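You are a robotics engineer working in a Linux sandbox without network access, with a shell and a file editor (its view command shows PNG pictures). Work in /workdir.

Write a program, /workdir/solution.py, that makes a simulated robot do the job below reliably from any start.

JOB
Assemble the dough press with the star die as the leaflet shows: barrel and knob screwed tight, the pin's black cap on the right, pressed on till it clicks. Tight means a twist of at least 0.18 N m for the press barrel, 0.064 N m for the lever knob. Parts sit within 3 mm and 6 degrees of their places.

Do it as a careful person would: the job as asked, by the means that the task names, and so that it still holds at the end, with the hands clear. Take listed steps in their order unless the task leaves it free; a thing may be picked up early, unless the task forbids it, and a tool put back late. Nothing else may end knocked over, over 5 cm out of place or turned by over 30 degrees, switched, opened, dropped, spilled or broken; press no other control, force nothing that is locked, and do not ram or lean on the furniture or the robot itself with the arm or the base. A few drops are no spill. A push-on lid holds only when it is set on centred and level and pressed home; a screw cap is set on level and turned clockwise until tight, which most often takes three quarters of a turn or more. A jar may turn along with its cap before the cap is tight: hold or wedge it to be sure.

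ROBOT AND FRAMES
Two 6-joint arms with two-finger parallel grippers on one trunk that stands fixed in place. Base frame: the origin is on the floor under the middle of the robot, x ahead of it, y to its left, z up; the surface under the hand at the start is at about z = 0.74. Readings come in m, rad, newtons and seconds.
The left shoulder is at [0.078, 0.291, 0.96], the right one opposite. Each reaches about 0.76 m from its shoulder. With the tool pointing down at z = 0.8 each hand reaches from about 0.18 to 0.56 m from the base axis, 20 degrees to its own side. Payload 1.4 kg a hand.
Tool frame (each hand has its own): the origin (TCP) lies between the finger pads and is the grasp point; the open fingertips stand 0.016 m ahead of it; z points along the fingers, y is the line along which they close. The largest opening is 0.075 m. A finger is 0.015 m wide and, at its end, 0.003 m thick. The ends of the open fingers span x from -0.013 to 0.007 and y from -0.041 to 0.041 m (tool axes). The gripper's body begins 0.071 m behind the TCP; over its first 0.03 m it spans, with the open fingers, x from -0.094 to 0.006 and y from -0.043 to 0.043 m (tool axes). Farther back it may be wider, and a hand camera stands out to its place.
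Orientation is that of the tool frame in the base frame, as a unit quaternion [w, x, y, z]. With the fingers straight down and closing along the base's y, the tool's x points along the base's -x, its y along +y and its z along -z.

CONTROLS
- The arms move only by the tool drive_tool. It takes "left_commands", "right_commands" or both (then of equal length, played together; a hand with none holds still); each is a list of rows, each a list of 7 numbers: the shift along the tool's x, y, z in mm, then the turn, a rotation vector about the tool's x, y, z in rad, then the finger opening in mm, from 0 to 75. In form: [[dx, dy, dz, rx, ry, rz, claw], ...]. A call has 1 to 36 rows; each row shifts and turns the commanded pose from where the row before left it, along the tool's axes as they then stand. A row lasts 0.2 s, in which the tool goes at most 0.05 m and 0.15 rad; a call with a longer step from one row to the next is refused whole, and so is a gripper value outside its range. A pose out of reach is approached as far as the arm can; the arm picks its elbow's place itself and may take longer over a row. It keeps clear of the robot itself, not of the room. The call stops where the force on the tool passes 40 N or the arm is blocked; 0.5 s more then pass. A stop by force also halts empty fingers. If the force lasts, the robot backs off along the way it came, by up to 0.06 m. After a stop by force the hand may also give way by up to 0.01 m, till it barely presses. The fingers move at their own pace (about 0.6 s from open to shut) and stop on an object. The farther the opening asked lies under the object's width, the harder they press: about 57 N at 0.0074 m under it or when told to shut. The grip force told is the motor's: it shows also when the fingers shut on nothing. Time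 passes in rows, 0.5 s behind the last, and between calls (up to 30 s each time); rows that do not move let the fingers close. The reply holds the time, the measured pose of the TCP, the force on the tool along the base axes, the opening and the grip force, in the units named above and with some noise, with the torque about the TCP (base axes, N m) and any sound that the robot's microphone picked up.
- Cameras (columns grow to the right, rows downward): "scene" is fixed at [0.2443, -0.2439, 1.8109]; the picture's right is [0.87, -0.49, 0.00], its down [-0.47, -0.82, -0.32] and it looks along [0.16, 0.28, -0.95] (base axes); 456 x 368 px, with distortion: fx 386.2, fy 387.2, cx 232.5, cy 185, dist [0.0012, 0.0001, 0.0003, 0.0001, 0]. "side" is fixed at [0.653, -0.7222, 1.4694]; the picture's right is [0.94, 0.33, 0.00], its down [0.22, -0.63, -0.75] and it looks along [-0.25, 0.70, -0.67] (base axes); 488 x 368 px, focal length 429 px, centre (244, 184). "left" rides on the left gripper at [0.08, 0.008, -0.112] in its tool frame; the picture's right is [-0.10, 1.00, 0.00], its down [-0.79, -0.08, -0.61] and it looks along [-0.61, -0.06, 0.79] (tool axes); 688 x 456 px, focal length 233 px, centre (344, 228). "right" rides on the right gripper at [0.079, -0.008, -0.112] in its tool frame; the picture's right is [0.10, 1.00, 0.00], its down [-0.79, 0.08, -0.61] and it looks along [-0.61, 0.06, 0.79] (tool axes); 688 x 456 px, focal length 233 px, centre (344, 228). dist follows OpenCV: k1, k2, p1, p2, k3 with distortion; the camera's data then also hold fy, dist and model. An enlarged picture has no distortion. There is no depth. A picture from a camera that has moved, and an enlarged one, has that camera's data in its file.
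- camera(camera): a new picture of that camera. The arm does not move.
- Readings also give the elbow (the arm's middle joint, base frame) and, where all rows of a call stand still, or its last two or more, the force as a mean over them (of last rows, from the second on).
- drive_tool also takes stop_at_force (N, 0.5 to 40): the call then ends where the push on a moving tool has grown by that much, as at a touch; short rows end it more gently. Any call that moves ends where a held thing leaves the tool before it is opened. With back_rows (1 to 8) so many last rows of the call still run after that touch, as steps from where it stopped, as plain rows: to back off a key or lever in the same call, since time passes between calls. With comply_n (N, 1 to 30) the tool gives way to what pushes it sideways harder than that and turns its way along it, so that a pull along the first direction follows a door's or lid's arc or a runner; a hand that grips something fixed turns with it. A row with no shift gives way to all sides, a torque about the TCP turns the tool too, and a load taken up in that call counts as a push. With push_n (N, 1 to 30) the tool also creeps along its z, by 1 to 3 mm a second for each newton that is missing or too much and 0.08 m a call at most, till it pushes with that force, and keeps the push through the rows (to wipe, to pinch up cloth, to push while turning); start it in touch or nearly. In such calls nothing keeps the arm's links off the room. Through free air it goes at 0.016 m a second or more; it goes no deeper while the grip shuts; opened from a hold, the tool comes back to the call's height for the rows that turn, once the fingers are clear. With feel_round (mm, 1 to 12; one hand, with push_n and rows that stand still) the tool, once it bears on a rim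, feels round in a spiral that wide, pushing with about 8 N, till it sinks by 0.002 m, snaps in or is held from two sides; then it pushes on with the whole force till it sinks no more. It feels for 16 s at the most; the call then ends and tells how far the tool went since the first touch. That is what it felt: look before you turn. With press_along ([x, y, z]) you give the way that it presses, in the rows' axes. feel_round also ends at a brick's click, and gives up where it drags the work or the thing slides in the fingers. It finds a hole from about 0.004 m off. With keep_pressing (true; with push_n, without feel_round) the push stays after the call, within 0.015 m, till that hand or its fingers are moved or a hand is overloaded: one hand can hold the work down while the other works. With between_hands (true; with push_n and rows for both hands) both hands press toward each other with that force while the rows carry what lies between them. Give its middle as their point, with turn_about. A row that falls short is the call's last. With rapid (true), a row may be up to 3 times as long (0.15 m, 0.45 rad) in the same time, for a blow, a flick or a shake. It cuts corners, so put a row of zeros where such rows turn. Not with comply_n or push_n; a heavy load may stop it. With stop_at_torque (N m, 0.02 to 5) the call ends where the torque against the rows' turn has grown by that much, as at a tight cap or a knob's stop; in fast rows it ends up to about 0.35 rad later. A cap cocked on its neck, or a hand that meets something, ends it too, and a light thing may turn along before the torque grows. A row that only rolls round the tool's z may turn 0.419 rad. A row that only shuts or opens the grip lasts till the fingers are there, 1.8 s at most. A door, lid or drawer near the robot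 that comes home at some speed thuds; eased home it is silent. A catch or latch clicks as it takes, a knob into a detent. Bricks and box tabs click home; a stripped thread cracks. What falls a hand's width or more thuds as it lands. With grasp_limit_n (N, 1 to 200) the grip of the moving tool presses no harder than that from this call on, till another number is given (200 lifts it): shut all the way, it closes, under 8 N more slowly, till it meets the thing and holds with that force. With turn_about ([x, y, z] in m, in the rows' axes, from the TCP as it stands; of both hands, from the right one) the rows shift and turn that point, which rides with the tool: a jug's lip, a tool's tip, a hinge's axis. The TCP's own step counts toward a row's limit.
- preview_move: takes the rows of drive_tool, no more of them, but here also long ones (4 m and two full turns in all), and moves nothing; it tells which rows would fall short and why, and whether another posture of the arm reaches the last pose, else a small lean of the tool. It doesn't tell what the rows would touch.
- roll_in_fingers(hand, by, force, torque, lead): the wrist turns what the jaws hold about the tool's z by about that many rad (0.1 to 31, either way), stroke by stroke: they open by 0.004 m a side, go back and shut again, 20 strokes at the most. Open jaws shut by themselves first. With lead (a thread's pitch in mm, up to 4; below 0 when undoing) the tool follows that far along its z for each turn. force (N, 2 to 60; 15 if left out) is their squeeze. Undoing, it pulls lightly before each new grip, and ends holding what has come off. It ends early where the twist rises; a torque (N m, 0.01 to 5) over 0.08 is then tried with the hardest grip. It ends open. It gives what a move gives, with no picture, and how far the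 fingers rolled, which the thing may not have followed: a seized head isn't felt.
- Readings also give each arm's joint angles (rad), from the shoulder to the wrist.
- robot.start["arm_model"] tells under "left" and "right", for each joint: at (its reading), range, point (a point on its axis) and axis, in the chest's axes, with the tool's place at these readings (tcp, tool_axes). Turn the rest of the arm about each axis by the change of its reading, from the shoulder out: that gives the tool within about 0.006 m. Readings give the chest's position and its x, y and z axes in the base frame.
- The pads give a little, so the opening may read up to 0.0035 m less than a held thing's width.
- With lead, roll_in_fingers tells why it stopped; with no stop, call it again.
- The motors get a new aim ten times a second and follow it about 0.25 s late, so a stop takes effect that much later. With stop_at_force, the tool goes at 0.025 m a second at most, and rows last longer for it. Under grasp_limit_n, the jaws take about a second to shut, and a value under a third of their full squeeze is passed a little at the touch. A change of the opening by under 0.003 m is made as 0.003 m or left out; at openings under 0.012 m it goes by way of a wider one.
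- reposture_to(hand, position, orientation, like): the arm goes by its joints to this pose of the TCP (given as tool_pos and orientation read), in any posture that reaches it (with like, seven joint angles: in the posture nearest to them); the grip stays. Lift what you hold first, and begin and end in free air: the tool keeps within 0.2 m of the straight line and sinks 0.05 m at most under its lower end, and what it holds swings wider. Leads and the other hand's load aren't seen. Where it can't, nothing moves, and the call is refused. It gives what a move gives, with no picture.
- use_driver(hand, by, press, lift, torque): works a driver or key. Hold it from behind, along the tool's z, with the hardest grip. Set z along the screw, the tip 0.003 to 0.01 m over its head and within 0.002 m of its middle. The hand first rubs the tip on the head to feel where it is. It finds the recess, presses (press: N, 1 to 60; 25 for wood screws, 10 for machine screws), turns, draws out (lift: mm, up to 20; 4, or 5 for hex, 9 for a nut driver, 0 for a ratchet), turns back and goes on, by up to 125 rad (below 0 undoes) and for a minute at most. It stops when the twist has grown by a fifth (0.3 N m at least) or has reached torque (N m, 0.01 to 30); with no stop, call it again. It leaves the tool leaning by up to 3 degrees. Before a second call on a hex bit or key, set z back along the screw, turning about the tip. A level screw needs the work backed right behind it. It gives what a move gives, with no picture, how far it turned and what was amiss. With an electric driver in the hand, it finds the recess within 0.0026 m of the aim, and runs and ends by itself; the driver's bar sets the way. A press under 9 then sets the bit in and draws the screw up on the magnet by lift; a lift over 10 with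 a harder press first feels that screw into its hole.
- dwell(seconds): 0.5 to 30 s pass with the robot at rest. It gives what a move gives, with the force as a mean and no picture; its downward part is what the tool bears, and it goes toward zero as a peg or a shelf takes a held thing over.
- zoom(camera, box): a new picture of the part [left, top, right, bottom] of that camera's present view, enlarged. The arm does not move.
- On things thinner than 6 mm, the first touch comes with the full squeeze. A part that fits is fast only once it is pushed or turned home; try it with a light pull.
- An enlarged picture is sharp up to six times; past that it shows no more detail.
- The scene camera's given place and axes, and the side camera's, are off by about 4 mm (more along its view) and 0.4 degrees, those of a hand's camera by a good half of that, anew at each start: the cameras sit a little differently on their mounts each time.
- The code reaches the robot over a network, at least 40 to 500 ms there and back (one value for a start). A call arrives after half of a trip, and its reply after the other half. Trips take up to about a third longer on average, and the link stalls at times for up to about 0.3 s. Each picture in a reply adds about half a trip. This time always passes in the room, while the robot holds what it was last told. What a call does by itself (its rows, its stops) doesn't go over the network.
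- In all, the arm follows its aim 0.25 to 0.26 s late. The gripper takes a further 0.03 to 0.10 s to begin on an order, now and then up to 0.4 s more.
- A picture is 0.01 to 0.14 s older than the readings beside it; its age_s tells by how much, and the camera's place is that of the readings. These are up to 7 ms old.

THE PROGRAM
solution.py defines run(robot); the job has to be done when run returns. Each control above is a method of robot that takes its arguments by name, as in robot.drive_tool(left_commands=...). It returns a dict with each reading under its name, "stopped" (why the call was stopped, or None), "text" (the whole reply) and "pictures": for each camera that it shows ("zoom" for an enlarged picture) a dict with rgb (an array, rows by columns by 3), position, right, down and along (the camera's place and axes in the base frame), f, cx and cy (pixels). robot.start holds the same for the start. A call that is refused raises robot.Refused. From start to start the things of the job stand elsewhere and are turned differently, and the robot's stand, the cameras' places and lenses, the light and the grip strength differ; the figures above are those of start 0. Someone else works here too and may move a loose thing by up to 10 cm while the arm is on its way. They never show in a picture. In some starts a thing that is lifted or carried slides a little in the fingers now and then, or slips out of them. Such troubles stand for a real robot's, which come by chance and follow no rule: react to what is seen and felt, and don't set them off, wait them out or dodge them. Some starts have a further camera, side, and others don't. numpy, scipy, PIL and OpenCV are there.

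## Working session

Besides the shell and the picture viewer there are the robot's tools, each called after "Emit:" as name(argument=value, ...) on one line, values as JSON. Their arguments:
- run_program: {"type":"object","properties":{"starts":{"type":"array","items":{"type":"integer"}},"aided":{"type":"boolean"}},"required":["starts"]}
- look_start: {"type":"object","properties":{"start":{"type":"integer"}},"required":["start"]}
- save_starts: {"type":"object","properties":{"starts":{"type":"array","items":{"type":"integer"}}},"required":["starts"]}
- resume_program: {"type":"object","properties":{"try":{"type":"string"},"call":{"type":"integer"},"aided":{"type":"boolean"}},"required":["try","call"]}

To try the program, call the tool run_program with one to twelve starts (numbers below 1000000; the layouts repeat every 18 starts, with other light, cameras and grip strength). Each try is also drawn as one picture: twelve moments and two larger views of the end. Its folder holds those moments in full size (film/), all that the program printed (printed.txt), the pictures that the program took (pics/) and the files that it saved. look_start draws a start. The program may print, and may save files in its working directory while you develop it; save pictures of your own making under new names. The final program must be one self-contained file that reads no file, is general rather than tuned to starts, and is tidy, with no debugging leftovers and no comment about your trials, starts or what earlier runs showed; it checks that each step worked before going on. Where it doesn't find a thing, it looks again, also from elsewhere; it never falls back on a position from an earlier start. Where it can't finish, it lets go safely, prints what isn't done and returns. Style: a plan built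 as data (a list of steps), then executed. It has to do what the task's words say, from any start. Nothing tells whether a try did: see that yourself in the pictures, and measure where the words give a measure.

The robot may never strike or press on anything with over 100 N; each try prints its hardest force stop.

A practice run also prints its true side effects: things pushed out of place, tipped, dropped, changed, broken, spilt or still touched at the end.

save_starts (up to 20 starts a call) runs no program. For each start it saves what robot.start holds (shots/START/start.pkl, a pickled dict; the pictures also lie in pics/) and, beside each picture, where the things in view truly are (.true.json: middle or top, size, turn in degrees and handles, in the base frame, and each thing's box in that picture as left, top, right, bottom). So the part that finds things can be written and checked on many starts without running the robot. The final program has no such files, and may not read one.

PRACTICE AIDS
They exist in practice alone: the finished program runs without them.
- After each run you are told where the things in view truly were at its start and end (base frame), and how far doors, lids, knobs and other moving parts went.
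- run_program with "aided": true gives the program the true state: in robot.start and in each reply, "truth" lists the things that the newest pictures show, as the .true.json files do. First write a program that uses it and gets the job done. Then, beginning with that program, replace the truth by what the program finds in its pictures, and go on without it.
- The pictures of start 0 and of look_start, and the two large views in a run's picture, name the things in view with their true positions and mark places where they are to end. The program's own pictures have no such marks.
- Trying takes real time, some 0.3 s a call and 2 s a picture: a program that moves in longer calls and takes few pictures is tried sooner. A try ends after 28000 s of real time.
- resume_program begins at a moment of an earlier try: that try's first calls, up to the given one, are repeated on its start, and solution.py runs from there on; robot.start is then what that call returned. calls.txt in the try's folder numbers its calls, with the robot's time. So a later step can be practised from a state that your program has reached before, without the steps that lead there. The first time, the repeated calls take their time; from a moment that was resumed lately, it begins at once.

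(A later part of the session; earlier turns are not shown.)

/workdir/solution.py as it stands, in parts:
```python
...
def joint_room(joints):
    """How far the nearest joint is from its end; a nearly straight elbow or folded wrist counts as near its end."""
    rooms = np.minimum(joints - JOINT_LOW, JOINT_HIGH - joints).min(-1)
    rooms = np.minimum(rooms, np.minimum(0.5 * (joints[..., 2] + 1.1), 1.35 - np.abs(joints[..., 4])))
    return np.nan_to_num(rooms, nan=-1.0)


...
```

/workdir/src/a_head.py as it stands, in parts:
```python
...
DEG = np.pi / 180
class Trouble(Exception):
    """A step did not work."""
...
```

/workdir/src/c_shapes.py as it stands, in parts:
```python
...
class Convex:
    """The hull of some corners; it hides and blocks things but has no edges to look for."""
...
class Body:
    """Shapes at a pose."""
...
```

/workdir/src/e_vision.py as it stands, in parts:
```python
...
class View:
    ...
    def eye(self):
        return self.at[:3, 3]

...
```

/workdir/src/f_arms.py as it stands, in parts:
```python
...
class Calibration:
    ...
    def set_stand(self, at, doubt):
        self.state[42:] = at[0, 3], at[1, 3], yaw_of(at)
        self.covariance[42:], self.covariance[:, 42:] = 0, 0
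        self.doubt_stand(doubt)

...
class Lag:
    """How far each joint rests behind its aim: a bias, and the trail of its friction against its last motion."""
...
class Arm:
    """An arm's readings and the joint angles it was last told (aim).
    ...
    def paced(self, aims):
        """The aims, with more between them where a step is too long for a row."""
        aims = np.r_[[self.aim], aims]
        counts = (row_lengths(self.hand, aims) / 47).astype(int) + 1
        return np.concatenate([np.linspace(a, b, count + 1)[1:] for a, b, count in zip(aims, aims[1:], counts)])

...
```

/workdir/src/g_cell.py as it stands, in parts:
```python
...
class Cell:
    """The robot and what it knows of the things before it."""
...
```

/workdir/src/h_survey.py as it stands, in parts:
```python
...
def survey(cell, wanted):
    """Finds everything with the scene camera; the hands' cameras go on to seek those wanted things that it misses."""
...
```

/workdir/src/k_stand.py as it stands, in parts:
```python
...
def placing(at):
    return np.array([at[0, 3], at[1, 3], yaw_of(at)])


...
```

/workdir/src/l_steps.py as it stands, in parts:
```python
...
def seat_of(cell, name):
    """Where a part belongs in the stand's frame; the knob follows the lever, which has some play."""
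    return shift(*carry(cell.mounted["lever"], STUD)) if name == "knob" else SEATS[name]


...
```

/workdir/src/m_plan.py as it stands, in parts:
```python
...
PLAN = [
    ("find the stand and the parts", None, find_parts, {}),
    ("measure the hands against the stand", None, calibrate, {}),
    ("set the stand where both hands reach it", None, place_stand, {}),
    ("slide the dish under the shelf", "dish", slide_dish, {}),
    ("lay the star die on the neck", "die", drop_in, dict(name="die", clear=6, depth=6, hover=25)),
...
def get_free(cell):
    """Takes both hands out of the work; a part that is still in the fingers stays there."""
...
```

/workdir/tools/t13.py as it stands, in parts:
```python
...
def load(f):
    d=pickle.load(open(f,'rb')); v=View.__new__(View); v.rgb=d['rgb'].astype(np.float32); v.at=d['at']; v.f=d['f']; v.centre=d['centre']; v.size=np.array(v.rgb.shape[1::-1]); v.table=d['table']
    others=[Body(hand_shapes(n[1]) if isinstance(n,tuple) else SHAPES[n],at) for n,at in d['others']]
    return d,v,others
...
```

```bash
cd /workdir; cat src/l_steps.py
```

```text
# ---------------------------------------------------------------- fitting parts

def standoff(arm, seat):
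    """How far the held part still stands back from a seat along its axis."""
    return carry(invert(seat) @ arm.tool, arm.tip)[2]


def slide(cell, arm, target, pace=2.0):
    """Takes the held part straight toward a pose, in or near touch."""
    cell.glide(arm, tool_for(arm, target), pace, arm.tip, free=False)
    cell.calibration.doubt_stand(0.7)


def wiggle(cell, arm, target, radius=3.0):
    """Presses the held part toward a pose while its foot is urged round in a circle."""
    angles = np.linspace(0, 3 * np.pi, 16)
    sizes = radius * np.minimum(np.sin(angles / 3) * 3, 1)
    tools = [tool_for(arm, target @ shift(r * np.cos(a), r * np.sin(a))) for r, a in zip(sizes, angles)]
    cell.move(arm, arm.joints_for(np.array(tools)))
    cell.calibration.doubt_stand(0.7)


SEARCH = [(0, 0), (0, 0)] + [(r * np.cos(a), r * np.sin(a)) for r, a in zip([1.6] * 4 + [2.8] * 6, np.arange(10) * 2.4)]


def enter(cell, arm, seat, clear, depth=7.0):
    """Leads the held part's foot into the mouth that lies clear mm back from its seat. Returns the seat as seen."""
    for x, y in SEARCH:
        found = align(cell, arm, seat @ shift(x, y, clear + 6)) @ seat
        for _ in range(2):
            slide(cell, arm, found @ shift(x, y, clear - depth))
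            if standoff(arm, found) < clear - depth / 2:
                return found @ shift(x / 2, y / 2)
        cell.glide(arm, tool_for(arm, found @ shift(z=clear + 6)), about=arm.tip)
    raise Trouble(f"the {arm.part} does not go in")


def bottom(cell, arm, seat, beyond=3.0):
    """Slides the held part on until it goes no farther; returns how far it then stands back from its seat."""
    for _ in range(4):
        before = standoff(arm, seat)
        slide(cell, arm, seat @ shift(z=-beyond), 3.0 if before > 15 else 2.0)
        if standoff(arm, seat) < 1.0 or before - standoff(arm, seat) < 0.7:
            break
    return standoff(arm, seat)


def mount(cell, arm, at):
    """Leaves the held part on the stand."""
    cell.mounted[arm.part] = at
    let_go(cell, arm, HANDLING[arm.part].slack)


def look_from(cell, place, way, hand=None):
    """Takes an idle hand to where its camera sees a place on the stand from about one way; returns its arm."""
    target, views = carry(cell.stand, place), []
    for arm in cell.arms.values():
        tools = viewpoints(cell, arm, target, (70, 110, 150))[0] if hand in (None, arm.hand) and not arm.engaged else []
        for tool in tools:
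            sight = (tool @ arm.mount)[:3, 3] - target
            views.append((angle_between(sight, cell.stand[:3, :3] @ way) + np.linalg.norm(sight) / 500, arm, tool))
    if not views:
        raise Trouble("no way to look at the press")
    _, arm, tool = views[np.argmin([view[0] for view in views] + 0.1 * cell.troubles * cell.random.random(len(views)))]
    approach(cell, arm, tool)
    arm.exit = None
    return arm


SEEN_FROM = {"dish": (0.6, -1, 0.7), "die": (0.3, -1, 1.2), "barrel": (0.5, -1, 1), "piston": (0.5, -1, 1),
             "lever": (-1, -0.5, 1), "pin": (-0.5, -1, 1.2), "cap": (0.5, -1, 1.2), "knob": (-1, -0.5, 0.6)}


def inspect(cell, name, arm=None, fits=lambda off: True):
    """Looks how a part sits, first with this arm as it stands. Returns the arm, and the part's pose relative to its seat.

    One that does not fit counts as loose again, and one that is not seen as lost.
    """
    expected, seen = cell.mounted[name], False
    for looser in (0, 0, 4)[arm is None:]:
        arm = arm or look_from(cell, Body(SHAPES[name], expected).corners().mean(0), SEEN_FROM[name])
        cell.mounted[name] = expected
        seen = cell.see_mounted(arm, name, cell.see_stand(arm), looser=looser)
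        off = invert(SEATS[name]) @ cell.mounted[name]
        if seen and fits(off):
            return arm, off
        arm = None
    at = cell.mounted.pop(name)
    if seen:
        cell.loose[name] = cell.stand @ at
    raise Trouble(f"the {name} does not sit right")


def within(across, low, high, tilt=4.0):
    """A test for a part's pose relative to its seat."""
    return lambda off: np.hypot(*off[:2, 3]) < across and low < off[2, 3] < high and angle_between(off[:3, 2], EZ) < tilt * DEG


def drop_in(cell, name, clear, depth=7.0, hover=20.0, rest=0.0):
    """Sets a round part into or onto the mouth that is clear mm above where it comes to rest."""
    arm, seat = None, SEATS[name] @ shift(z=rest)
    if name not in cell.mounted:
        arm = fetch(cell, name, seat, (clear + hover) * EZ)
        found = enter(cell, arm, seat, clear, depth)
        if bottom(cell, arm, found) > 5:
            wiggle(cell, arm, found @ shift(z=-2), 2.0)
        mount(cell, arm, seat)
    inspect(cell, name, arm, within(2.5, rest - 3.5, rest + (2.2 if rest == 0 else 3.5)))


def nudge(cell, name, face):
    """Pushes a part home along the stand's y, with the fingertips on its face."""
    start, end = shift(y=min((cell.mounted[name] - SEATS[name])[1, 3], 0)) @ SEATS[name] @ face, SEATS[name] @ face
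    way = cell.stand[:3, :3] @ ((start - end)[:3, 3] - 9 * EY)
    arm, relative = Stances(cell, "nudge", cell.stand @ end, way, 0, [name]).best(cell, f"push the {name}")
    arm.claw = arm.opening = 0.0
    approach(cell, arm, cell.stand @ shift(0, -14, 20) @ start @ relative)
    stand = cell.see_stand(arm)
    cell.settle(arm, stand @ shift(y=-8) @ start @ relative)
    cell.mounted[name] = SEATS[name]
    cell.glide(arm, stand @ shift(y=-6) @ end @ relative, 5, free=False)
    for _ in range(2):
        cell.glide(arm, stand @ shift(y=1.5) @ end @ relative, 2, free=False)
    cell.calibration.doubt_stand(1.5)
    arm.exit = (stand @ shift(0, -35, 20) @ end @ relative)[:3, 3]
    withdraw(cell, arm)
    return arm


def slide_dish(cell):
    arm, start = None, shift(0, -68, BASE_TOP)
    if "dish" not in cell.mounted:
        arm = fetch(cell, "dish", start, 35 * EZ)
        bottom(cell, arm, align(cell, arm, shift(z=7) @ start) @ start, 1.5)
        mount(cell, arm, start)
    for _ in range(4):
        _, off = inspect(cell, "dish", arm, lambda off: abs(off[0, 3]) < 7 and within(90, -3, 3)(off))
        if np.hypot(*off[:2, 3]) < 2.3:
            return
        arm = nudge(cell, "dish", shift(y=-27))
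    raise Trouble("the dish does not reach its stop")


def lay_lever(cell):
    """Lowers the lever into the slot and slides it against the slot's end, where the holes line up."""
    arm, short = None, SEATS["lever"] @ shift(y=-4)
    if "lever" not in cell.mounted:
        arm = fetch(cell, "lever", short, 45 * EZ)
        slide(cell, arm, enter(cell, arm, short, 25, 9) @ shift(z=8), 3)
        found = cell.see_stand(arm) @ short
        check_load(cell, arm)
        slide(cell, arm, found @ shift(z=0.5))
        for _ in range(2):
            slide(cell, arm, found @ shift(y=5.5))
        mount(cell, arm, SEATS["lever"])
    for _ in range(4):
        arm, off = inspect(cell, "lever", arm, lambda off: within(12, -3, 3)(off) and abs(carry(off, 72 * EY)[2]) < 2)
        if off[1, 3] > -1.0:
            return
        arm, off = inspect(cell, "lever")
        if off[1, 3] > -1.0:
            return
        arm = nudge(cell, "lever", shift(y=-84))
    raise Trouble("the lever does not reach the end of the slot")


def straining(arm, posture, force, about=(0, 0, 0)):
    """Aims that lead softly to where the arm, held at a posture, exerts a force."""
    strain = arm.strain(posture, force, about)
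    return np.linspace(arm.aim, posture + strain + arm.lag.at(np.sign(strain) * (np.abs(strain) > 0.004) * 0.7), 4)[1:]


def hold_post(cell):
    """The right hand takes the post from the right and leans on it."""
    handling, back = HANDLING["post"], np.array([35.0, 0, 25])
    stances = Stances(cell, "post", cell.stand, cell.stand[:3, :3] @ back, handling.wide, hand="right")
    arm, relative = stances.best(cell, "hold the post")
    arm.claw = arm.opening = handling.wide
    approach(cell, arm, cell.stand @ shift(*back) @ relative)
    stand = cell.see_stand(arm)
    close_on(cell, arm, "post", relative, lambda: stand)
    cell.drive({arm: straining(arm, arm.joints, -8 * EZ)})
    cell.calibration.doubt_stand(2)
    return arm


def advance_pin(cell, arm):
    """Pushes the pin through the post and the lever step by step, till the fingertips are at the post."""
    seat, stalls = SEATS["pin"], 0
    found = align(cell, arm, seat @ shift(z=60)) @ seat
    best = 55.0
    while stalls < len(SEARCH):
        x, y = SEARCH[stalls]
        before = standoff(arm, found)
        target = found @ shift(x, y, max(before - 11, 1))
        slide(cell, arm, target)
        if before - standoff(arm, found) < 5 and before > 12:
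            wiggle(cell, arm, found @ shift(z=standoff(arm, found) - 7))
        found = cell.see_stand(arm) @ seat
        check_load(cell, arm)
        now = standoff(arm, found)
        if now < 6.5 or 0 < before - now < 1 and now < 11:
            return now
        if now < best - 2.5:
            best, stalls = now, 0
        elif before - now < 3:
            stalls += 1
            cell.glide(arm, tool_for(arm, found @ shift(*SEARCH[stalls % len(SEARCH)], now + 5)), about=arm.tip, free=False)
    cell.doubted.add("lever")
    raise Trouble("the pin does not go through")


def insert_pin(cell):
    arm = None
    if "pin" not in cell.mounted:
        arm = fetch(cell, "pin", shift(-3) @ SEATS["pin"], -66 * EX, hand="left")
        helper = hold_post(cell)
        mount_at = SEATS["pin"] @ shift(z=advance_pin(cell, arm))
        arm.exit = arm.tool[:3, 3] - 26 * cell.stand[:3, 0]
        mount(cell, arm, mount_at)
        let_go(cell, helper, helper.opening)
    inspect(cell, "pin", arm, within(3, -3, 14, 6))


def touch_pin(cell):
    """The left fingertips push the pin's head against the post and stay on it. Returns the arm and the touching point."""
    seat = SEATS["pin"]
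    out = max((invert(seat) @ cell.mounted["pin"])[2, 3], 0)
    way = -(22 + out) * cell.stand[:3, 0]
    arm, relative = Stances(cell, "press", cell.stand @ seat, way, 0, ["pin"], hand="left").best(cell, "press on the pin")
    arm.claw = arm.opening = 0.0
    approach(cell, arm, shift(*way) @ cell.stand @ seat @ relative)
    found, edge = cell.see_stand(arm) @ seat, np.array([5.5, 0, 16])
    cell.settle(arm, found @ shift(z=out + 6) @ relative, about=edge)
    for _ in range(2):
        cell.glide(arm, found @ shift(z=-2) @ relative, 2, edge, free=False)
    cell.relax(arm)
    cell.calibration.doubt_stand(1.5)
    cell.mounted["pin"] = seat
    return arm, edge


def press_cap(cell):
    """Sets the cap on the pin's tip; then both hands press toward each other, harder and harder, till it clicks."""
    seat = SEATS["cap"]
    if "cap" in cell.mounted:
        stances = Stances(cell, "cap", cell.stand @ shift(3) @ seat, 28 * cell.stand[:3, 0], HANDLING["cap"].slack, ["cap"], hand="right")
        right, relative = stances.best(cell, "take the cap")
        right.claw = right.opening = HANDLING["cap"].slack
        approach(cell, right, cell.stand @ shift(31) @ seat @ relative)
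        left, edge = touch_pin(cell)
        found = cell.see_stand(right) @ shift(3) @ seat
        close_on(cell, right, "cap", relative, lambda: found)
        tip = carry(invert(relative), (0, 0, 0))
    else:
        right = fetch(cell, "cap", shift(3) @ seat, 28 * EX, hand="right")
        left, edge = touch_pin(cell)
        bottom(cell, right, enter(cell, right, seat, 14.2, 6))
        cell.relax(right)
        tip, cell.mounted["cap"], right.opening = right.tip, seat, HANDLING["cap"].slack
        right.part, right.load = None, None
    presses, cell.heard = [(left, left.joints, edge, 1), (right, right.joints, tip, -1)], ""
    for force in (3, 6, 9, 12, 15, 18, 22, 26, 30, 34):
        cell.drive({arm: straining(arm, posture, sign * force * cell.stand[:3, 0], about) for arm, posture, about, sign in presses})
        if heard_click(cell):
            break
    cell.drive({arm: np.linspace(arm.aim, posture + arm.lag.at(0), 7)[1:] for arm, posture, _, _ in presses})
    cell.calibration.doubt_stand(2)
    for arm in (right, left):
        withdraw(cell, arm)
    if not heard_click(cell):
        inspect(cell, "cap", right)
        raise Trouble("the cap did not click")


def heard_click(cell):
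    return any(word in line for line in cell.heard.splitlines() if "heard" in line for word in ("snap", "click"))


# ---------------------------------------------------------------- screwing

class Thread:
    """How a part is screwed on: the squeeze and the push (N), the twist that counts as tight (N m) and the most strokes."""

    def __init__(self, squeeze, push, twist, strokes):
        self.squeeze, self.push, self.twist, self.strokes = squeeze, push, twist, strokes


THREADS = {"barrel": Thread(25, 8, 0.27, 16), "knob": Thread(20, 4, 0.15, 34)}


def stroke_plan(cell, name, at):
    """The arm, its tool pose relative to a part and the angle of the longest easy clockwise stroke."""
    handling, best = HANDLING[name], (0, None, None, None)
    tools = at @ ROLLS[None] @ handling.holds[:, None]
    for arm in cell.arms.values():
        marks = rate_stances(cell, arm, tools, 12 * EZ, handling.slack, [name])
        marks *= 1 - 0.05 * min(cell.troubles, 4) * cell.random.random((len(marks), 1))
        for count in range(4, 12):
            runs = np.min([np.roll(marks, -i, 1) for i in range(count)], 0)
            runs = np.where(runs > 0, runs + 0.05 * count - 2 * handling.dislike[:, None], 0)
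            hold, first = np.unravel_index(runs.argmax(), runs.shape)
            if runs.max() > best[0]:
                best = runs.max(), arm, invert(at) @ tools[hold, first], (count - 1) * 15 * DEG
    if best[1] is None:
        raise Trouble(f"no way to turn the {name}")
    return best[1:]


def arc(arm, at, relative, start, end, step):
    """Postures that take the tool round an upright axis, clockwise for growing angles."""
    angles = np.linspace(start, end, int(abs(end - start) / step) + 2)[1:]
    return arm.joints_for(at @ turns(EZ, -angles) @ relative)


def stroke(cell, arm, at, span, thread, step=0.07):
    """Turns the gripped part about the upright axis of a pose and presses it down.

    Returns the angle turned, and whether the twist has risen to the tight one.
    """
    relative, about, stiff = invert(at) @ arm.tool, carry(invert(arm.tool), at[:3, 3]), False
    for start, end in zip(np.linspace(0, span, 4), np.linspace(0, span, 4)[1:]):
        path = arc(arm, at, relative, start, end, step)
        aims = arm.lead(path)[0] + [arm.strain(joints, -thread.push * EZ, about) for joints in np.r_[[arm.joints], path]]
        if start == 0:
            cell.drive({arm: np.linspace(arm.aim, aims[0], 4)[1:]})
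            easy = arm.torque[2]
        stopped = cell.drive({arm: aims[1:]}, stop_at_torque=thread.twist)
        if stopped and "torque" not in stopped:
            raise Trouble(f"the {arm.hand} arm was stopped: {stopped}")
        stiff = bool(stopped) or arm.torque[2] - easy > thread.twist + 0.05
        if stiff:
            break
    cell.relax(arm)
    cell.calibration.doubt_stand(2.5)
    return -yaw_of(invert(at) @ arm.tool @ invert(relative)), stiff


def seat_of(cell, name):
    """Where a part belongs in the stand's frame; the knob follows the lever, which has some play."""
    return shift(*carry(cell.mounted["lever"], STUD)) if name == "knob" else SEATS[name]


def see_threaded(cell, arm, name):
    """The pose of a part on its thread as this hand sees it, and its height over its seat."""
    view = cell.look(arm, [Body(SHAPES[part], cell.stand @ at) for part, at in [("stand", UPRIGHT), *cell.mounted.items()]])
    stand, height = cell.see_stand(arm, view), (cell.mounted[name] - seat_of(cell, name))[2, 3]
    if name == "knob":
        cell.see_mounted(arm, "lever", stand, view)
    seat = seat_of(cell, name)
    cell.mounted[name] = seat @ shift(z=height)
    if not cell.see_mounted(arm, name, stand):
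        withdraw(cell, arm)
        inspect(cell, name, None, within(9, -5, 16, 8))
        raise Trouble(f"the {name} is not seen between the fingers")
    return stand @ shift(*cell.mounted[name][:3, 3]), (cell.mounted[name] - seat)[2, 3]


def screw_tight(cell, name):
    """Turns a part stroke by stroke till it is down and a fresh stroke meets the tight twist at once."""
    thread, at = THREADS[name], cell.stand @ shift(*cell.mounted[name][:3, 3])
    arm, relative, span = stroke_plan(cell, name, at)
    arm.claw = arm.opening = HANDLING[name].slack
    approach(cell, arm, shift(z=25) @ at @ relative)
    stiff = False
    for _ in range(thread.strokes):
        at, height = see_threaded(cell, arm, name)
        if np.linalg.norm((at @ relative - arm.tool)[:3, 3]) > 1.5:
            cell.settle(arm, at @ relative)
        cell.set_claw(arm, 0.0, grasp_limit_n=thread.squeeze)
        if not holds_width(arm, HANDLING[name].widths).any():
            raise Trouble(f"the fingers missed the {name}")
        grip = invert(at) @ arm.tool
        angle, stiff = stroke(cell, arm, at, span, thread, 0.035 if stiff else 0.07)
        arm.exit = arm.tool[:3, 3] + 30 * EZ
        if stiff and angle < 20 * DEG and height < 2.5:
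            withdraw(cell, arm)
            return
        cell.set_claw(arm, arm.opening)
        cell.move(arm, arc(arm, at, blend(grip, relative, 1), angle, 0, 0.12), free=True)
    raise Trouble(f"the {name} does not get tight")


def start_knob(cell):
    """Sets the knob on the stud and gives it a first turn before letting go, so that it cannot topple."""
    arm = None
    if "knob" not in cell.mounted:
        arm = fetch(cell, "knob", seat_of(cell, "knob") @ shift(z=4), 30 * EZ, sweep=8)
        for height in (22, 17):
            cell.see_mounted(arm, "lever", cell.see_stand(arm))
            seat = seat_of(cell, "knob")
            if height == 22:
                align(cell, arm, seat @ shift(z=height))
        bottom(cell, arm, enter(cell, arm, seat @ shift(z=4), 6.7, 4))
        cell.relax(arm)
        stroke(cell, arm, pose(None, carry(arm.tool, arm.tip)), 120 * DEG, THREADS["knob"])
        arm.exit = arm.tool[:3, 3] + 30 * EZ
        mount(cell, arm, seat @ shift(z=7))
    inspect(cell, "knob", arm, within(9, -4, 12, 6))


def centre_lever(cell):
    """Takes the lever by its knob to the middle of its play."""
    arm = None
    for _ in range(4):
        arm, off = inspect(cell, "lever", arm)
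        aside = carry(off, STUD)[0]
        if abs(aside) < 1.5:
            return
        handling, cell.mounted["knob"] = HANDLING["knob"], seat_of(cell, "knob")
        at = cell.stand @ cell.mounted["knob"]
        arm, relative = Stances(cell, "knob", at, 25 * EZ, handling.slack, ["knob"]).best(cell, "take the knob")
        arm.claw = arm.opening = handling.slack
        approach(cell, arm, shift(z=25) @ at @ relative)
        at = close_on(cell, arm, "knob", relative, lambda: see_threaded(cell, arm, "knob")[0], 15.0)
        middle = cell.see_stand(arm) @ shift(0, *cell.mounted["knob"][1:3, 3])
        cell.settle(arm, middle @ relative, 0.8)
        cell.mounted["lever"], cell.mounted["knob"] = SEATS["lever"], SEATS["knob"]
        let_go(cell, arm, handling.slack)
    raise Trouble("the lever does not stay in the middle")


def seat_pin(cell):
    """Takes up the pin's play, so that its head lies against the post."""
    arm = None
    for _ in range(3):
        arm, off = inspect(cell, "pin", arm)
        if off[2, 3] < 1.5:
            return
        arm, _ = touch_pin(cell)
        withdraw(cell, arm)
    raise Trouble("the pin's head stands off")
```

```bash
cd /workdir; cat exp/dev.py; cat tools/build.py; cat tools/t15.py; ls view | head -50; ls runs | tail -30
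```

```text
import pickle, time, os, sys, traceback
from PIL import Image
np.set_printoptions(precision=2,suppress=True,linewidth=200)
LOG=open('log.txt','w')
T0=time.time(); NOW=[0.0]; CALLS=[0]; TRUTH={}
def log(*a): print(f'[{CALLS[0]} {NOW[0]:.0f}s]',*a,file=LOG,flush=True)
def v6(v): return np.array(v)*[1,1,1,1/DEG,1/DEG,1/DEG]
NAMES={'stand':'press stand','dish':'catch dish','die':'star die','barrel':'press barrel','piston':'press piston','lever':'press lever','block':'pin block','cap':'pin cap','knob':'lever knob','pin':'pivot pin'}
class Spy:
    def __init__(s,r):
        s.r=r; s.start=r.start; s.Refused=r.Refused; s.take(r.start)
    def take(s,rep):
        if 'time_s' in rep: NOW[0]=rep['time_s']
        for t in rep.get('truth') or []: TRUTH[t['name']]=t
    def __getattr__(s,n):
        f=getattr(s.r,n)
        def call(**k):
            CALLS[0]+=1; rep=f(**k); s.take(rep); s.last=rep
            if rep.get('stopped'): log('STOP',n,rep['stopped'][:110])
            for line in rep.get('text','').split('\n'):
                if n not in('camera','zoom') and not line.startswith(('left','right','time','chest','truth','stopped in')) and line.strip(): log('  text:',line[:300])
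            return rep
        return call
def true_pose(name,truth=None):
    t=(truth or TRUTH).get(NAMES[name])
    if t is None: return None
    c=np.array(t['centre'])*1000; yaw=t['yaw']*DEG
    if name=='barrel' and t['tilt']>45:
        return shift(c[0],c[1],TABLE_Z+25.6)@turn(EZ,yaw)@turn(EY,93*DEG)@shift(z=-35)
    if name=='pin': return on_table(c[0],c[1])@shift(z=5)
    return on_table(c[0],c[1],yaw)
def from_truth(cell):
    cell.calibration.set_stand(true_pose('stand'),1.0)
    for n in NAMES:
        if n!='stand' and true_pose(n) is not None: cell.loose[n]=true_pose(n)
    for n in ('noodle die','salt dough tub','play colour box'):
        t=TRUTH.get(n)
        if t:
            a,b,c=np.array(t['size'])*1000; cell.clutter.append(Body([Block('white',(-a/2,a/2),(-b/2,b/2),(0,c))],on_table(*np.array(t['centre'][:2])*1000,t['yaw']*DEG)))
def draw(view,bodies,others=(),scale=1):
    im=cv2.resize(view.rgb,None,fx=scale,fy=scale,interpolation=cv2.INTER_CUBIC).clip(0,255).astype(np.uint8)
    for b in bodies:
        o=Outline(view,b,list(others),4,4.0)
        if not len(o.points): continue
        g,m=o.nearest(np.zeros(len(o.points)),1.5)
        for p,mm,w in zip(o.pixels,m,o.worth):
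            c=((0,255,0) if w==1 else (0,255,255)) if mm>0.25 else (255,0,255)
            cv2.circle(im,tuple(np.rint(((p+.5)*scale-.5)*16).astype(int)),14,c,-1,cv2.LINE_AA,4)
    return im
os.makedirs('fits',exist_ok=True); NFIT=[0]; QUIET=[False]
_fit=Fit.__init__
def fit_init(s,views,body,modes,others=(),*a,**k):
    _fit(s,views,body,modes,others,*a,**k)
    if QUIET[0]: return
    name=next((n for n,sh in SHAPES.items() if sh is body.shapes),'x'); NFIT[0]+=1
    tag=f'{NFIT[0]:03d}_{name}'
    log('   fit',tag,f'sup {s.support:.2f} cov {s.cover:.2f} n {s.count} f {views[0].f[0]:.0f}','moved',v6(step_between(body.at,s.at)).round(1),'sd',v6(np.sqrt(np.diag(s.remaining))).round(1))
    Image.fromarray(draw(views[0],[Body(body.shapes,s.at)],others)).save(f'fits/{tag}.jpg',quality=88)
    v=views[0]
    pickle.dump(dict(rgb=v.rgb.astype(np.uint8),at=v.at,f=v.f,centre=v.centre,table=v.table,name=name,guess=body.at,modes=modes,result=s.at,
        others=[(next((n for n,sh in SHAPES.items() if sh is o.shapes),None) or ('hand',float(o.shapes[-2].corners[:,1].min()*2)),o.at) for o in others]),open(f'fits/{tag}.pkl','wb'))
Fit.__init__=fit_init
def save(cell,tag):
    d=dict(state=cell.calibration.state,cov=cell.calibration.covariance,loose=cell.loose,mounted=cell.mounted,tc=cell.table_colours,truth=TRUTH,calls=CALLS[0],
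           clutter=[(c.shapes[0].low,c.shapes[0].high,c.at) if isinstance(c,Body) else c.__dict__ for c in cell.clutter],
           pics={k:{**p,'rgb':p['rgb']} for k,p in cell.robot.start['pictures'].items()},
           arms={h:dict(aim=a.aim,claw=a.claw,part=a.part,load=None if a.load is None else a.load.at,mount=a.mount,joints=a.joints,gap=a.gap,width=a.width,lag=(a.lag.state,a.lag.covariance)) for h,a in cell.arms.items()},last=cell.robot.last if False else None,start={k:v for k,v in cell.robot.start.items() if k!='pictures'})
    pickle.dump(d,open(f'cp_{tag}.pkl','wb')); log('CHECKPOINT',tag,'call',CALLS[0])
def restore(robot,path,cls):
    d=pickle.load(open(path,'rb')); robot.start={**d['start'],'pictures':d['pics']}; cell=cls(robot); CALLS[0]=d['calls']; TRUTH.update(d['truth'])
    cell.calibration.state,cell.calibration.covariance,cell.loose,cell.mounted,cell.table_colours=d['state'],d['cov'],d['loose'],d['mounted'],d['tc']
    for c in d['clutter']:
        if isinstance(c,tuple): cell.clutter.append(Body([Block('white',*zip(c[0],c[1]))],c[2]))
        else: o=Clutter.__new__(Clutter); o.__dict__.update(c); cell.clutter.append(o)
    for h,a in d['arms'].items():
        arm=cell.arms[h]; arm.aim,arm.claw,arm.part,arm.mount,arm.joints,arm.gap=a['aim'],a['claw'],a['part'],a['mount'],a['joints'],a['gap']
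        if 'lag' in a: arm.lag.state,arm.lag.covariance=a['lag']
        arm.width=a['width']; arm.load=None if a['load'] is None else Body(SHAPES[a['part']],a['load'])
    return cell
import sys,glob
# build.py [extra files...]  -> solution.py ; "only=abc" limits the parts
only=[a[5:] for a in sys.argv[1:] if a.startswith('only=')]
out=[a[4:] for a in sys.argv[1:] if a.startswith('out=')]
parts=sorted(glob.glob('/workdir/src/?_*.py'))
if only: parts=[p for p in parts if p.split('/')[-1][0] in only[0]]
txt=''.join(open(p).read() for p in parts)
for f in sys.argv[1:]:
    if '=' not in f: txt+='\n\n'+open(f).read()
open(out[0] if out else '/workdir/solution.py','w').write(txt)
from bp import *
import sys,os,time
os.chdir('/tmp'); exec(open('/workdir/exp/dev.py').read()); QUIET[0]=True
class R:
    def __init__(s,n):
        d=glob.glob(f'/workdir/runs/02[78]_start{n}')[0]; s.d=pickle.load(open(d+'/scan.pkl','rb')); s.start=s.d['start']; s.big=np.array(Image.open(d+'/big.png')); s.n=0
    def camera(s,camera): return {'pictures':{'scene':s.d['whole']}}
    def zoom(s,camera,box):
        p=dict(s.d['whole']); l,t,r,b=box; W=p['rgb'].shape[1]; k=W/(r-l); s.n+=1
        p['rgb']=cv2.resize(s.big[5*t:5*b,5*l:5*r],None,fx=k/5,fy=k/5,interpolation=cv2.INTER_LINEAR); p['f']*=k; p['fy']=p['fy']*k; p['cx']=(p['cx']-l)*k; p['cy']=(p['cy']-t)*k
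        return {'pictures':{'zoom':p}}
def setup(n):
    r=R(n); TRUTH.clear(); TRUTH.update(r.d['truth']); cell=Cell(r)
    for h,a in cell.arms.items(): a.joints=r.d['joints'][h]
    return r,cell
def err(n,at,off=np.zeros(2)):
    if at is None: return f'{n} NONE'
    tp=true_pose(n) if n in NAMES else None
    if tp is None: return f'{n} ok'
    d=Body(SHAPES[n],at).corners().mean(0)[:2]-Body(SHAPES[n],tp).corners().mean(0)[:2]-off; a=0 if is_round(n,at) or n=='block' else angle_between(at[:3,2],tp[:3,2])/DEG if n=='barrel' else np.linalg.norm(rotvec(invert(at)@tp))/DEG
    return f'{n} {d[0]:.0f},{d[1]:.0f}'+(f'/{a:.0f}' if a>1.5 else '')
def picture(cell,sc):
    im=sc.view.rgb.copy(); im[sc.open==0]*=0.6; im=im.astype(np.uint8)
    for b in cell.bodies()+cell.clutter:
        for sh in b.shapes: cv2.polylines(im,[cv2.convexHull(sc.view.pixels(carry(b.at,sh.corners)).astype(np.int32))],True,(255,0,0) if b in cell.clutter else (0,255,0),1)
    cv2.polylines(im,[sc.view.pixels(np.c_[cell.backdrop.foot,GRID[0,:,1:]]).astype(np.int32)],False,(255,0,255),1)
    return im
if __name__=='__main__':
  ims=[]
  for s in map(int,sys.argv[1:]):
    r,cell=setup(s); t=time.time()
    sc=Scan(cell); sc.map_backdrop(); sc.update(); sc.map_backdrop(); sc.map_clutter(); o=[err('stand',cell.stand)]
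    off=cell.stand[:2,3]-true_pose('stand')[:2,3] if TRUTH else np.zeros(2)
    o+=[err(n,cell.loose.get(n),off)+('L' if n in cell.loose and abs(cell.loose[n][2,2])<.9 else '') for n in RESTS if n!='stand']
    print(s,' | '.join(o),f'{time.time()-t:.1f}s {r.n}z',[n for n in cell.loose if sc.is_gone(n)],flush=True)
    pickle.dump(dict(stand=cell.stand,loose=cell.loose,foot=cell.backdrop.foot,inland=cell.inland,clutter=[c.shapes[0].corners for c in cell.clutter]),open(f'/workdir/view/lay{s%18}.pkl','wb'))
    ims.append(picture(cell,sc))
  sheet(ims,3,out=f'/workdir/view/s{sys.argv[1]}.png')
a.png
b.png
lay0.pkl
lay1.pkl
lay10.pkl
lay11.pkl
lay12.pkl
lay13.pkl
lay14.pkl
lay15.pkl
lay16.pkl
lay17.pkl
lay2.pkl
lay3.pkl
lay4.pkl
lay5.pkl
lay6.pkl
lay7.pkl
lay8.pkl
lay9.pkl
m.png
s0.png
s18.png
s27.png
s9.png
stand_fit.pkl
017_start13
017_start14
018_start5
018_start7
019_start7
020_start7
021_start7
022_start7
023_start7
024_start7
025_start7
026_start7
027_start18
027_start19
027_start20
027_start21
027_start22
027_start23
027_start24
027_start25
027_start26
028_start27
028_start28
028_start29
028_start30
028_start31
028_start32
028_start33
028_start34
028_start35
```

View /workdir/view/s18.png

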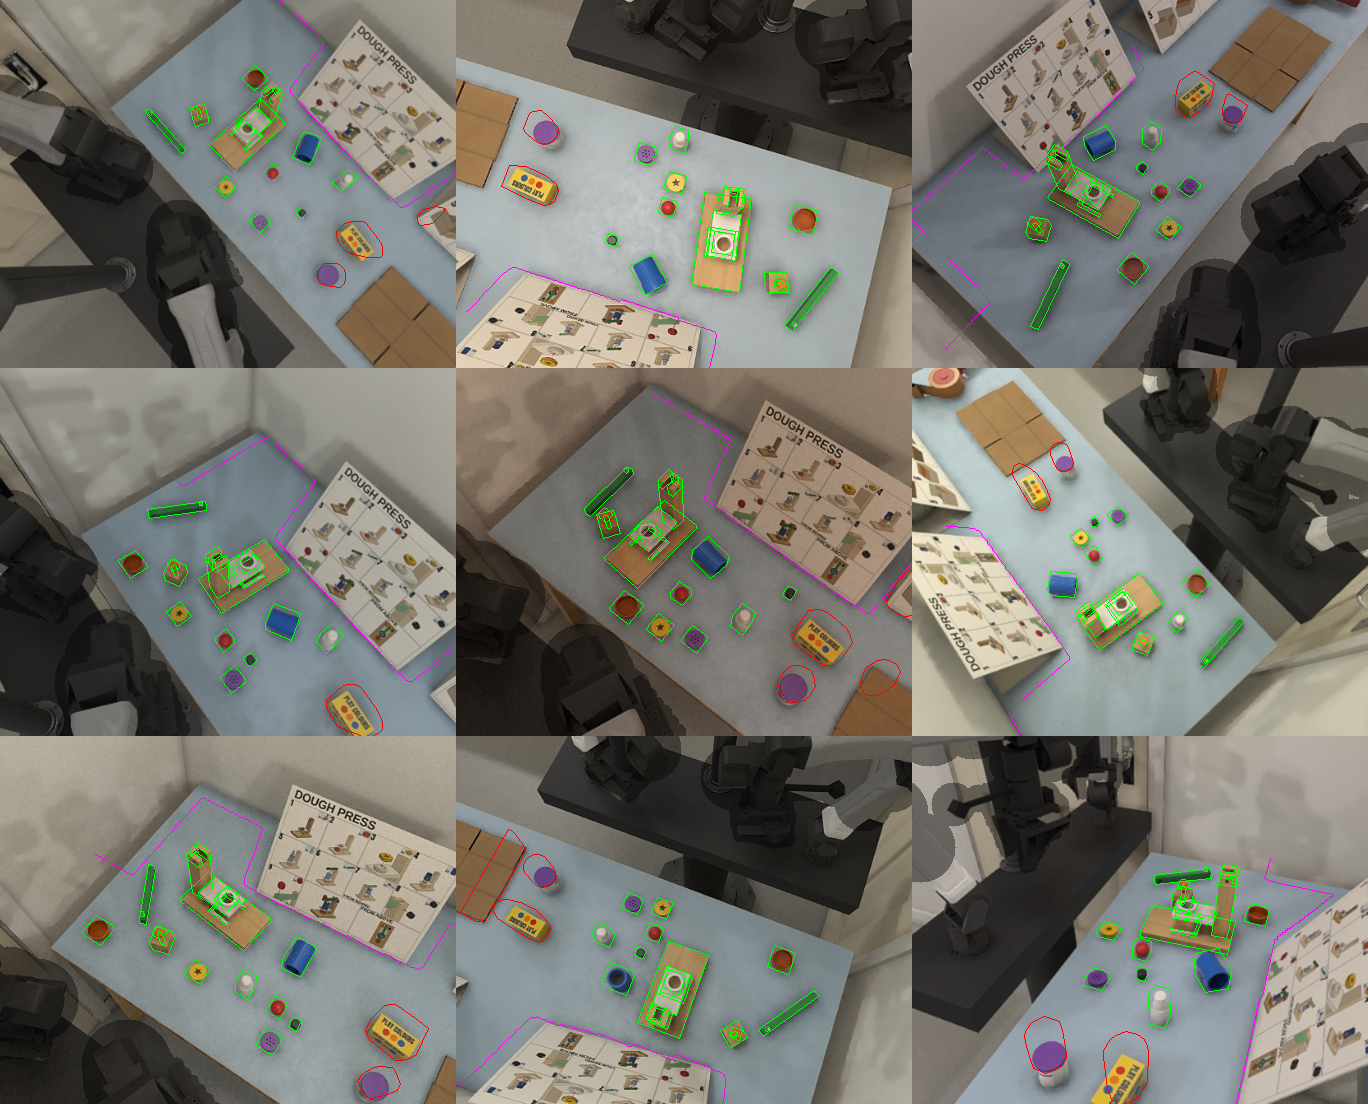

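```bash
cd /workdir; cat tools/bp.py tools/lib.py tools/mont.py; ls runs/026_start7 | head -30; tail -5 runs/026_start7/calls.txt | cut -c1-300; df -h /workdir | tail -1; du -sh runs
```

```text
# helpers for offline work
from lib import *
import json,pickle
from PIL import Image
def loadpic(p):
    j=json.load(open(p.replace('.png','.json'))); j['rgb']=np.array(Image.open(p).convert('RGB')); return j
def truthT(t):
    T=turn(EZ,t['yaw']*DEG); T[:3,3]=np.array(t['centre'])*1000; T[2,3]=740; return T
def truth_of(s):
    st=pickle.load(open(f'/workdir/shots/{s}/start.pkl','rb'))
    T={}
    for f in glob.glob(f'/workdir/shots/{s}/pics/*.true.json'):
        for t in json.load(open(f))['things']: T[t['name']]=t
    return T
def campose(p): return pose(Rotation.from_matrix(np.array([p['right'],p['down'],p['along']]).T).as_matrix(),np.array(p['position'])*1000)
def draw(view,bodies,others=(),scale=2,crop=None,marks=True):
    im=cv2.resize(view.rgb,None,fx=scale,fy=scale,interpolation=cv2.INTER_CUBIC).clip(0,255).astype(np.uint8)
    for b in bodies:
        o=Outline(view,b,[x for x in list(bodies)+list(others) if x is not b],4,3.0)
        if not len(o.points): continue
        g,m=o.nearest(np.zeros(len(o.points)),1.5)
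        for p,mm,w in zip(o.pixels,m,o.worth):
            c=((0,255,0) if w==1 else (0,255,255)) if mm>0.25 else (255,0,255)
            cv2.circle(im,tuple(np.rint(((p+.5)*scale-.5)*16).astype(int)),14,c,-1,cv2.LINE_AA,4)
    if crop is not None:
        P=np.concatenate([view.pixels(b.corners()) for b in bodies]); lo=np.maximum(P.min(0)-crop,0)*scale; hi=np.minimum(P.max(0)+crop,view.size)*scale
        im=im[int(lo[1]):int(hi[1]),int(lo[0]):int(hi[0])]
    return im
def sheet(ims,cols,out='/workdir/view/a.png',cell=None):
    ims=[i for i in ims if i.size]
    if cell: ims=[cv2.resize(i,None,fx=min(cell[0]/i.shape[1],cell[1]/i.shape[0]),fy=min(cell[0]/i.shape[1],cell[1]/i.shape[0]),interpolation=cv2.INTER_AREA) for i in ims]
    w=max(i.shape[1] for i in ims);h=max(i.shape[0] for i in ims);rows=(len(ims)+cols-1)//cols
    M=np.zeros((h*rows,w*cols,3),np.uint8)
    for k,i in enumerate(ims): M[(k//cols)*h:(k//cols)*h+i.shape[0],(k%cols)*w:(k%cols)*w+i.shape[1]]=i
    Image.fromarray(M).save(out)
def read_pose(r,h):
    w,x,y,z=r[h+'_orientation']
    return pose(Rotation.from_quat([x,y,z,w]).as_matrix(),np.array(r[h+'_tool_pos'])*1000)
def v6(v): return np.array(v)*[1,1,1,1/DEG,1/DEG,1/DEG]
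def raw_points(shapes,eye,step):
    return np.concatenate([e[0] for s in shapes for e in s.edges(eye,step)])
def fit_dims(make,dims,free,items,rounds=((10,5),(8,3),(6,2),(5,1.5),(4,1.2),(4,1)),prior=3.0):
    """items: dicts with view, at, modes, others"""
    d=dict(dims)
    for reach,width in rounds:
        H=np.eye(len(free))/prior**2; b=np.array([(dims[k]-d[k])/prior**2 for k in free]); sup=[]
        for it in items:
            v=it['view']; sh=make(d)
            f=Fit([v],Body(sh,it['at']),it['modes'],it['others'],search=False); it['at']=f.at; sup.append(f.support)
            body=Body(sh,f.at); o=Outline(v,body,it['others'],reach)
            if len(o.points)<10: continue
            eye=carry(invert(f.at),v.eye); step=max(4*np.linalg.norm(body.corners().mean(0)-v.eye)/v.f[0],0.8)
            P0=raw_points(sh,eye,step)
            from scipy.spatial import cKDTree
            idx=cKDTree(P0).query(o.points)[1]
            J=[]
            for k in free:
                for eps in (1e-4,-1e-4):
                    P1=raw_points(make({**d,k:d[k]+eps}),eye,step)
                    if P1.shape==P0.shape and np.abs(P1-P0).max()<0.01: break
                else: P1=P0
                J.append(((v.pixels(carry(f.at,P1[idx]))-o.pixels)*o.normals).sum(1)/eps)
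            J=np.array(J).T; R=o.rates(f.at,it['modes']); g,m=o.nearest(np.zeros(len(idx)),width); w=m*o.worth/(width*1.5)**2
            Hrr=np.linalg.inv(R.T@(R*w[:,None])+np.eye(R.shape[1])*0.1); Hjr=J.T@(R*w[:,None])
            H+=J.T@(J*w[:,None])-Hjr@Hrr@Hjr.T; b+=J.T@(w*g)-Hjr@Hrr@(R.T@(w*g))
        x=np.linalg.solve(H,b)
        for k,dx in zip(free,x): d[k]+=dx*1.3
        print(round(np.mean(sup),3),{k:round(float(d[k]),2) for k in free})
    print('sd',dict(zip(free,np.sqrt(np.diag(np.linalg.inv(H))).round(2).tolist())))
    return d
def loadfit(p):
    d=pickle.load(open(p,'rb')); v=View.__new__(View); v.rgb=d['rgb'].astype(np.float32); v.at,v.f,v.centre,v.table=d['at'],d['f'],d['centre'],d['table']; v.size=np.array(v.rgb.shape[1::-1])
    d['view']=v; d['others']=[Body(hand_shapes(n[1]) if isinstance(n,tuple) else SHAPES[n],at) for n,at in d['others']]; d['path']=p
    return d
import glob
for _p in sorted(glob.glob('/workdir/src/?_*.py')):
    exec(compile(open(_p).read(),_p,'exec'),globals())
np.set_printoptions(precision=2,suppress=True,linewidth=170)
import sys
from PIL import Image, ImageDraw
# usage: mont.py out cols scale files...
out=sys.argv[1]; cols=int(sys.argv[2]); sc=float(sys.argv[3]); fs=sys.argv[4:]
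ims=[Image.open(f).convert('RGB') for f in fs]
ims=[i.resize((int(i.width*sc),int(i.height*sc)),Image.LANCZOS) for i in ims]
w=max(i.width for i in ims); h=max(i.height for i in ims)
rows=(len(ims)+cols-1)//cols
M=Image.new('RGB',(w*cols,h*rows))
for k,i in enumerate(ims):
    d=ImageDraw.Draw(i); t='/'.join(fs[k].split('/')[-3:]).replace('/pics','').replace('.png','')
    d.rectangle([0,0,6*len(t)+4,11],fill=(0,0,0)); d.text((2,0),t,fill=(255,255,0))
    M.paste(i,((k%cols)*w,(k//cols)*h))
M.save(out)
calls.txt
cp_end.pkl
cp_s1.pkl
cp_tight.pkl
film
film.png
fits
log.txt
pics
printed.txt
solution.py
688 1008.2 s zoom
689 1008.5 s zoom
690 1008.8 s zoom
691 1009.0 s zoom
692 1009.2 s zoom
/dev/vda        252G  2.9G   79G   4% /
1.4G	runs
```

```bash
mkdir -p /workdir/tools && cd /workdir/tools && cat > fake.py <<'EOF'
# offline dry run of the plan with a perfect robot
from bp import *
import sys,time,traceback
import lib
G=vars(lib)
START=pickle.load(open('/workdir/shots/0/start.pkl','rb'))
class Robot:
    start=START
    class Refused(Exception): pass
ROWS=[0]; LOG=[]
def note(*a): LOG.append(' '.join(map(str,a)))
def drive(self,aims,**o):
    if not all(np.isfinite(p).all() and joint_room(p).min()>-0.15 for p in aims.values()): raise Trouble("a move leads out of reach")
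    n=0
    for arm,p in aims.items():
        p=arm.paced(p); n=max(n,len(p)); arm.aim=p[-1]
        if 'stop_at_torque' in o:
            self.strokes+=1
            if self.strokes>9: arm.aim=arm.joints; return 'torque'
        arm.joints=p[-1]; arm.gap=arm.claw if arm.claw>0 else (self.width if self.width else 0)
    ROWS[0]+=n+3
    if len(aims)==2: self.heard+='heard: snap'
def set_claw(self,arm,claw,**o):
    arm.claw=claw; arm.gap=claw if claw>0 else self.width; ROWS[0]+=6
Cell.drive=drive; Cell.set_claw=set_claw; Cell.width=0; Cell.strokes=0
Lag.at=lambda s,signs: np.zeros(6)*signs
Arm.strain=lambda s,*a,**k: np.zeros(6)
Cell.look=lambda s,*a,**k: None
Cell.see_stand=lambda s,arm,view=None: s.stand
Cell.see_loose=lambda s,arm,name,doubt=5: s.loose[name]
def see_mounted(s,arm,name,stand,view=None,looser=0):
    if name in('barrel','knob') and s.strokes>6: s.mounted[name]=seat_of(s,name)
    return True
Cell.see_mounted=see_mounted
Cell.see_load=lambda s,arm: True
G['holds_width']=lambda arm,w: np.array([True])
class FScan:
    def __init__(s,cell,arm=None): pass
    def update(s): pass
    def map_backdrop(s): pass
    def map_clutter(s): pass
G['Scan']=FScan
def wrap_fn(name,fmt):
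    f=G[name]
    def g(*a,**k):
        t=time.time(); r=f(*a,**k); note('  ',name,fmt(r,*a,**k),f'{time.time()-t:.1f}s'); return r
    G[name]=g
wrap_fn('plan_carry',lambda r,cell,name,seat=None: f'{name} {r.arm.hand} hold {r.hold} mark {r.mark:.2f} rest {None if r.rest is None else r.rest[:3,3].round()}')
wrap_fn('carry_stand',lambda r,cell,arm,hold,path: f'{arm.hand} hold {hold} {path[0]*[1,1,1/DEG]} -> {path[-1]*[1,1,1/DEG]}')
wrap_fn('stand_routes',lambda r,cell: f'{r[0][0]:.1f} {r[0][2]}')
wrap_fn('stroke_plan',lambda r,cell,name,at: f'{name} {r[0].hand} {r[2]/DEG:.0f}')
_st=G['screw_tight']
_route=Cell.route
def route(s,arm,goal):
    t=time.time(); r=_route(s,arm,goal)
    if time.time()-t>1.5: note('   route',arm.hand,len(r),f'{time.time()-t:.1f}s')
    return r
Cell.route=route
def make(n):
    d=pickle.load(open(f'/workdir/view/lay{n}.pkl','rb')); cell=Cell(Robot())
    cell.calibration.set_stand(d['stand'],1); cell.lost_stand=False; cell.loose=dict(d['loose']); cell.backdrop.foot=d['foot']; cell.inland=d['inland']
    cell.clutter=[Body([Convex('white',c)],np.eye(4)) for c in d['clutter']]
    return cell
def dry(n,verbose=True):
    cell=make(n); LOG.clear(); ROWS[0]=0; t0=time.time(); bad=[]
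    for words,part,action,options in PLAN:
        for tr in range(4):
            cell.troubles=tr; t=time.time(); r0=ROWS[0]
            if action is _st: cell.strokes=0
            try:
                if tr: get_free(cell); survey(cell,['stand'])
                action(cell,**options); note('done',words[:30],f'{time.time()-t:.1f}s cpu {0.2*(ROWS[0]-r0):.0f}s'); break
            except Trouble as e:
                tb=traceback.extract_tb(e.__traceback__); note('TROUBLE',words[:30],e,'<'.join(f.name for f in tb[::-1])); bad.append(LOG[-1])
        else:
            bad.append('GAVE UP'); break
    print('LAYOUT',n,f'cpu {time.time()-t0:.0f}s move {0.2*ROWS[0]:.0f}s stand',placing(cell.stand)*[1,1,1/DEG], 'carries',sum('carry_stand' in l for l in LOG),'rests',sum('plan_carry' in l and 'None' not in l for l in LOG),flush=True)
    print('\n'.join(LOG if verbose else bad),flush=True)
    return cell
if __name__=='__main__':
    for a in sys.argv[1:]:
        if a!='-q': dry(int(a),'-q' not in sys.argv)
EOF
timeout 550 python3 fake.py 7
```

```text
Traceback (most recent call last):
  File "/workdir/tools/fake.py", line 82, in <module>
    if a!='-q': dry(int(a),'-q' not in sys.argv)
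                ~~~^^^^^^^^^^^^^^^^^^^^^^^^^^^^^
  File "/workdir/tools/fake.py", line 72, in dry
    action(cell,**options); note('done',words[:30],f'{time.time()-t:.1f}s cpu {0.2*(ROWS[0]-r0):.0f}s'); break
    ~~~~~~^^^^^^^^^^^^^^^^
  File "/workdir/src/k_stand.py", line 135, in place_stand
    routes = stand_routes(cell) if now > 0.9 else []
             ~~~~~~~~~~~~^^^^^^
  File "/workdir/tools/fake.py", line 46, in g
    t=time.time(); r=f(*a,**k); note('  ',name,fmt(r,*a,**k),f'{time.time()-t:.1f}s'); return r
                     ~^^^^^^^^
  File "/workdir/src/k_stand.py", line 70, in stand_routes
    for angle in [turned] + [turned - 2 * np.pi * np.sign(turned)] * (abs(turned) > 2.2):
                            ~~~~~~~~~~~~~~~~~~~~~~~~~~~~~~~~~~~~~~~^~~~~~~~~~~~~~~~~~~~~
TypeError: can't multiply sequence by non-int of type 'numpy.bool'
```

```bash
cd /workdir && sed -i 's/\* (abs(turned) > 2.2):/* int(abs(turned) > 2.2):/' src/k_stand.py && cd tools && timeout 550 python3 fake.py 7
```

```text
LAYOUT 7 cpu 11s move 487s stand [ 470.   80. -105.] carries 1 rests 1
done find the stand and the parts 0.0s cpu 6s
done measure the hands against the  0.5s cpu 25s
   stand_routes 0.2 [] 0.5s
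   carry_stand left hold 26 [488.26  87.26 -88.13] -> [ 470.   80. -105.] 0.1s
done set the stand where both hands 0.6s cpu 20s
   plan_carry dish left hold 9 mark 0.69 rest None 0.1s
done slide the dish under the shelf 0.4s cpu 36s
   plan_carry die left hold 5 mark 0.79 rest None 0.2s
done lay the star die on the neck 0.4s cpu 22s
   plan_carry barrel right hold 9 mark 0.74 rest None 0.1s
done set the barrel on the neck 1.0s cpu 26s
   stroke_plan barrel left 150 0.3s
done screw the barrel tight 0.9s cpu 77s
   plan_carry piston left hold 4 mark 0.74 rest None 0.1s
done put the piston in the barrel 1.1s cpu 26s
   plan_carry lever left hold 37 mark 0.55 rest [410. 315. 740.] 2.0s
   plan_carry lever left hold 10 mark 0.74 rest None 0.0s
done lay the lever in the slot 2.5s cpu 53s
   plan_carry pin left hold 6 mark 0.45 rest None 0.1s
done push the pin in from the left 0.4s cpu 45s
   plan_carry cap right hold 0 mark 0.68 rest None 0.1s
   route right 4 1.9s
done press the cap on from the righ 2.2s cpu 45s
   plan_carry knob left hold 3 mark 0.73 rest None 0.1s
done set the knob on the stud 0.9s cpu 34s
   stroke_plan knob left 120 0.1s
done screw the knob tight 0.1s cpu 62s
done centre the lever 0.2s cpu 4s
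done push the pin's head home 0.1s cpu 2s
done take the hands clear 0.0s cpu 3s
```

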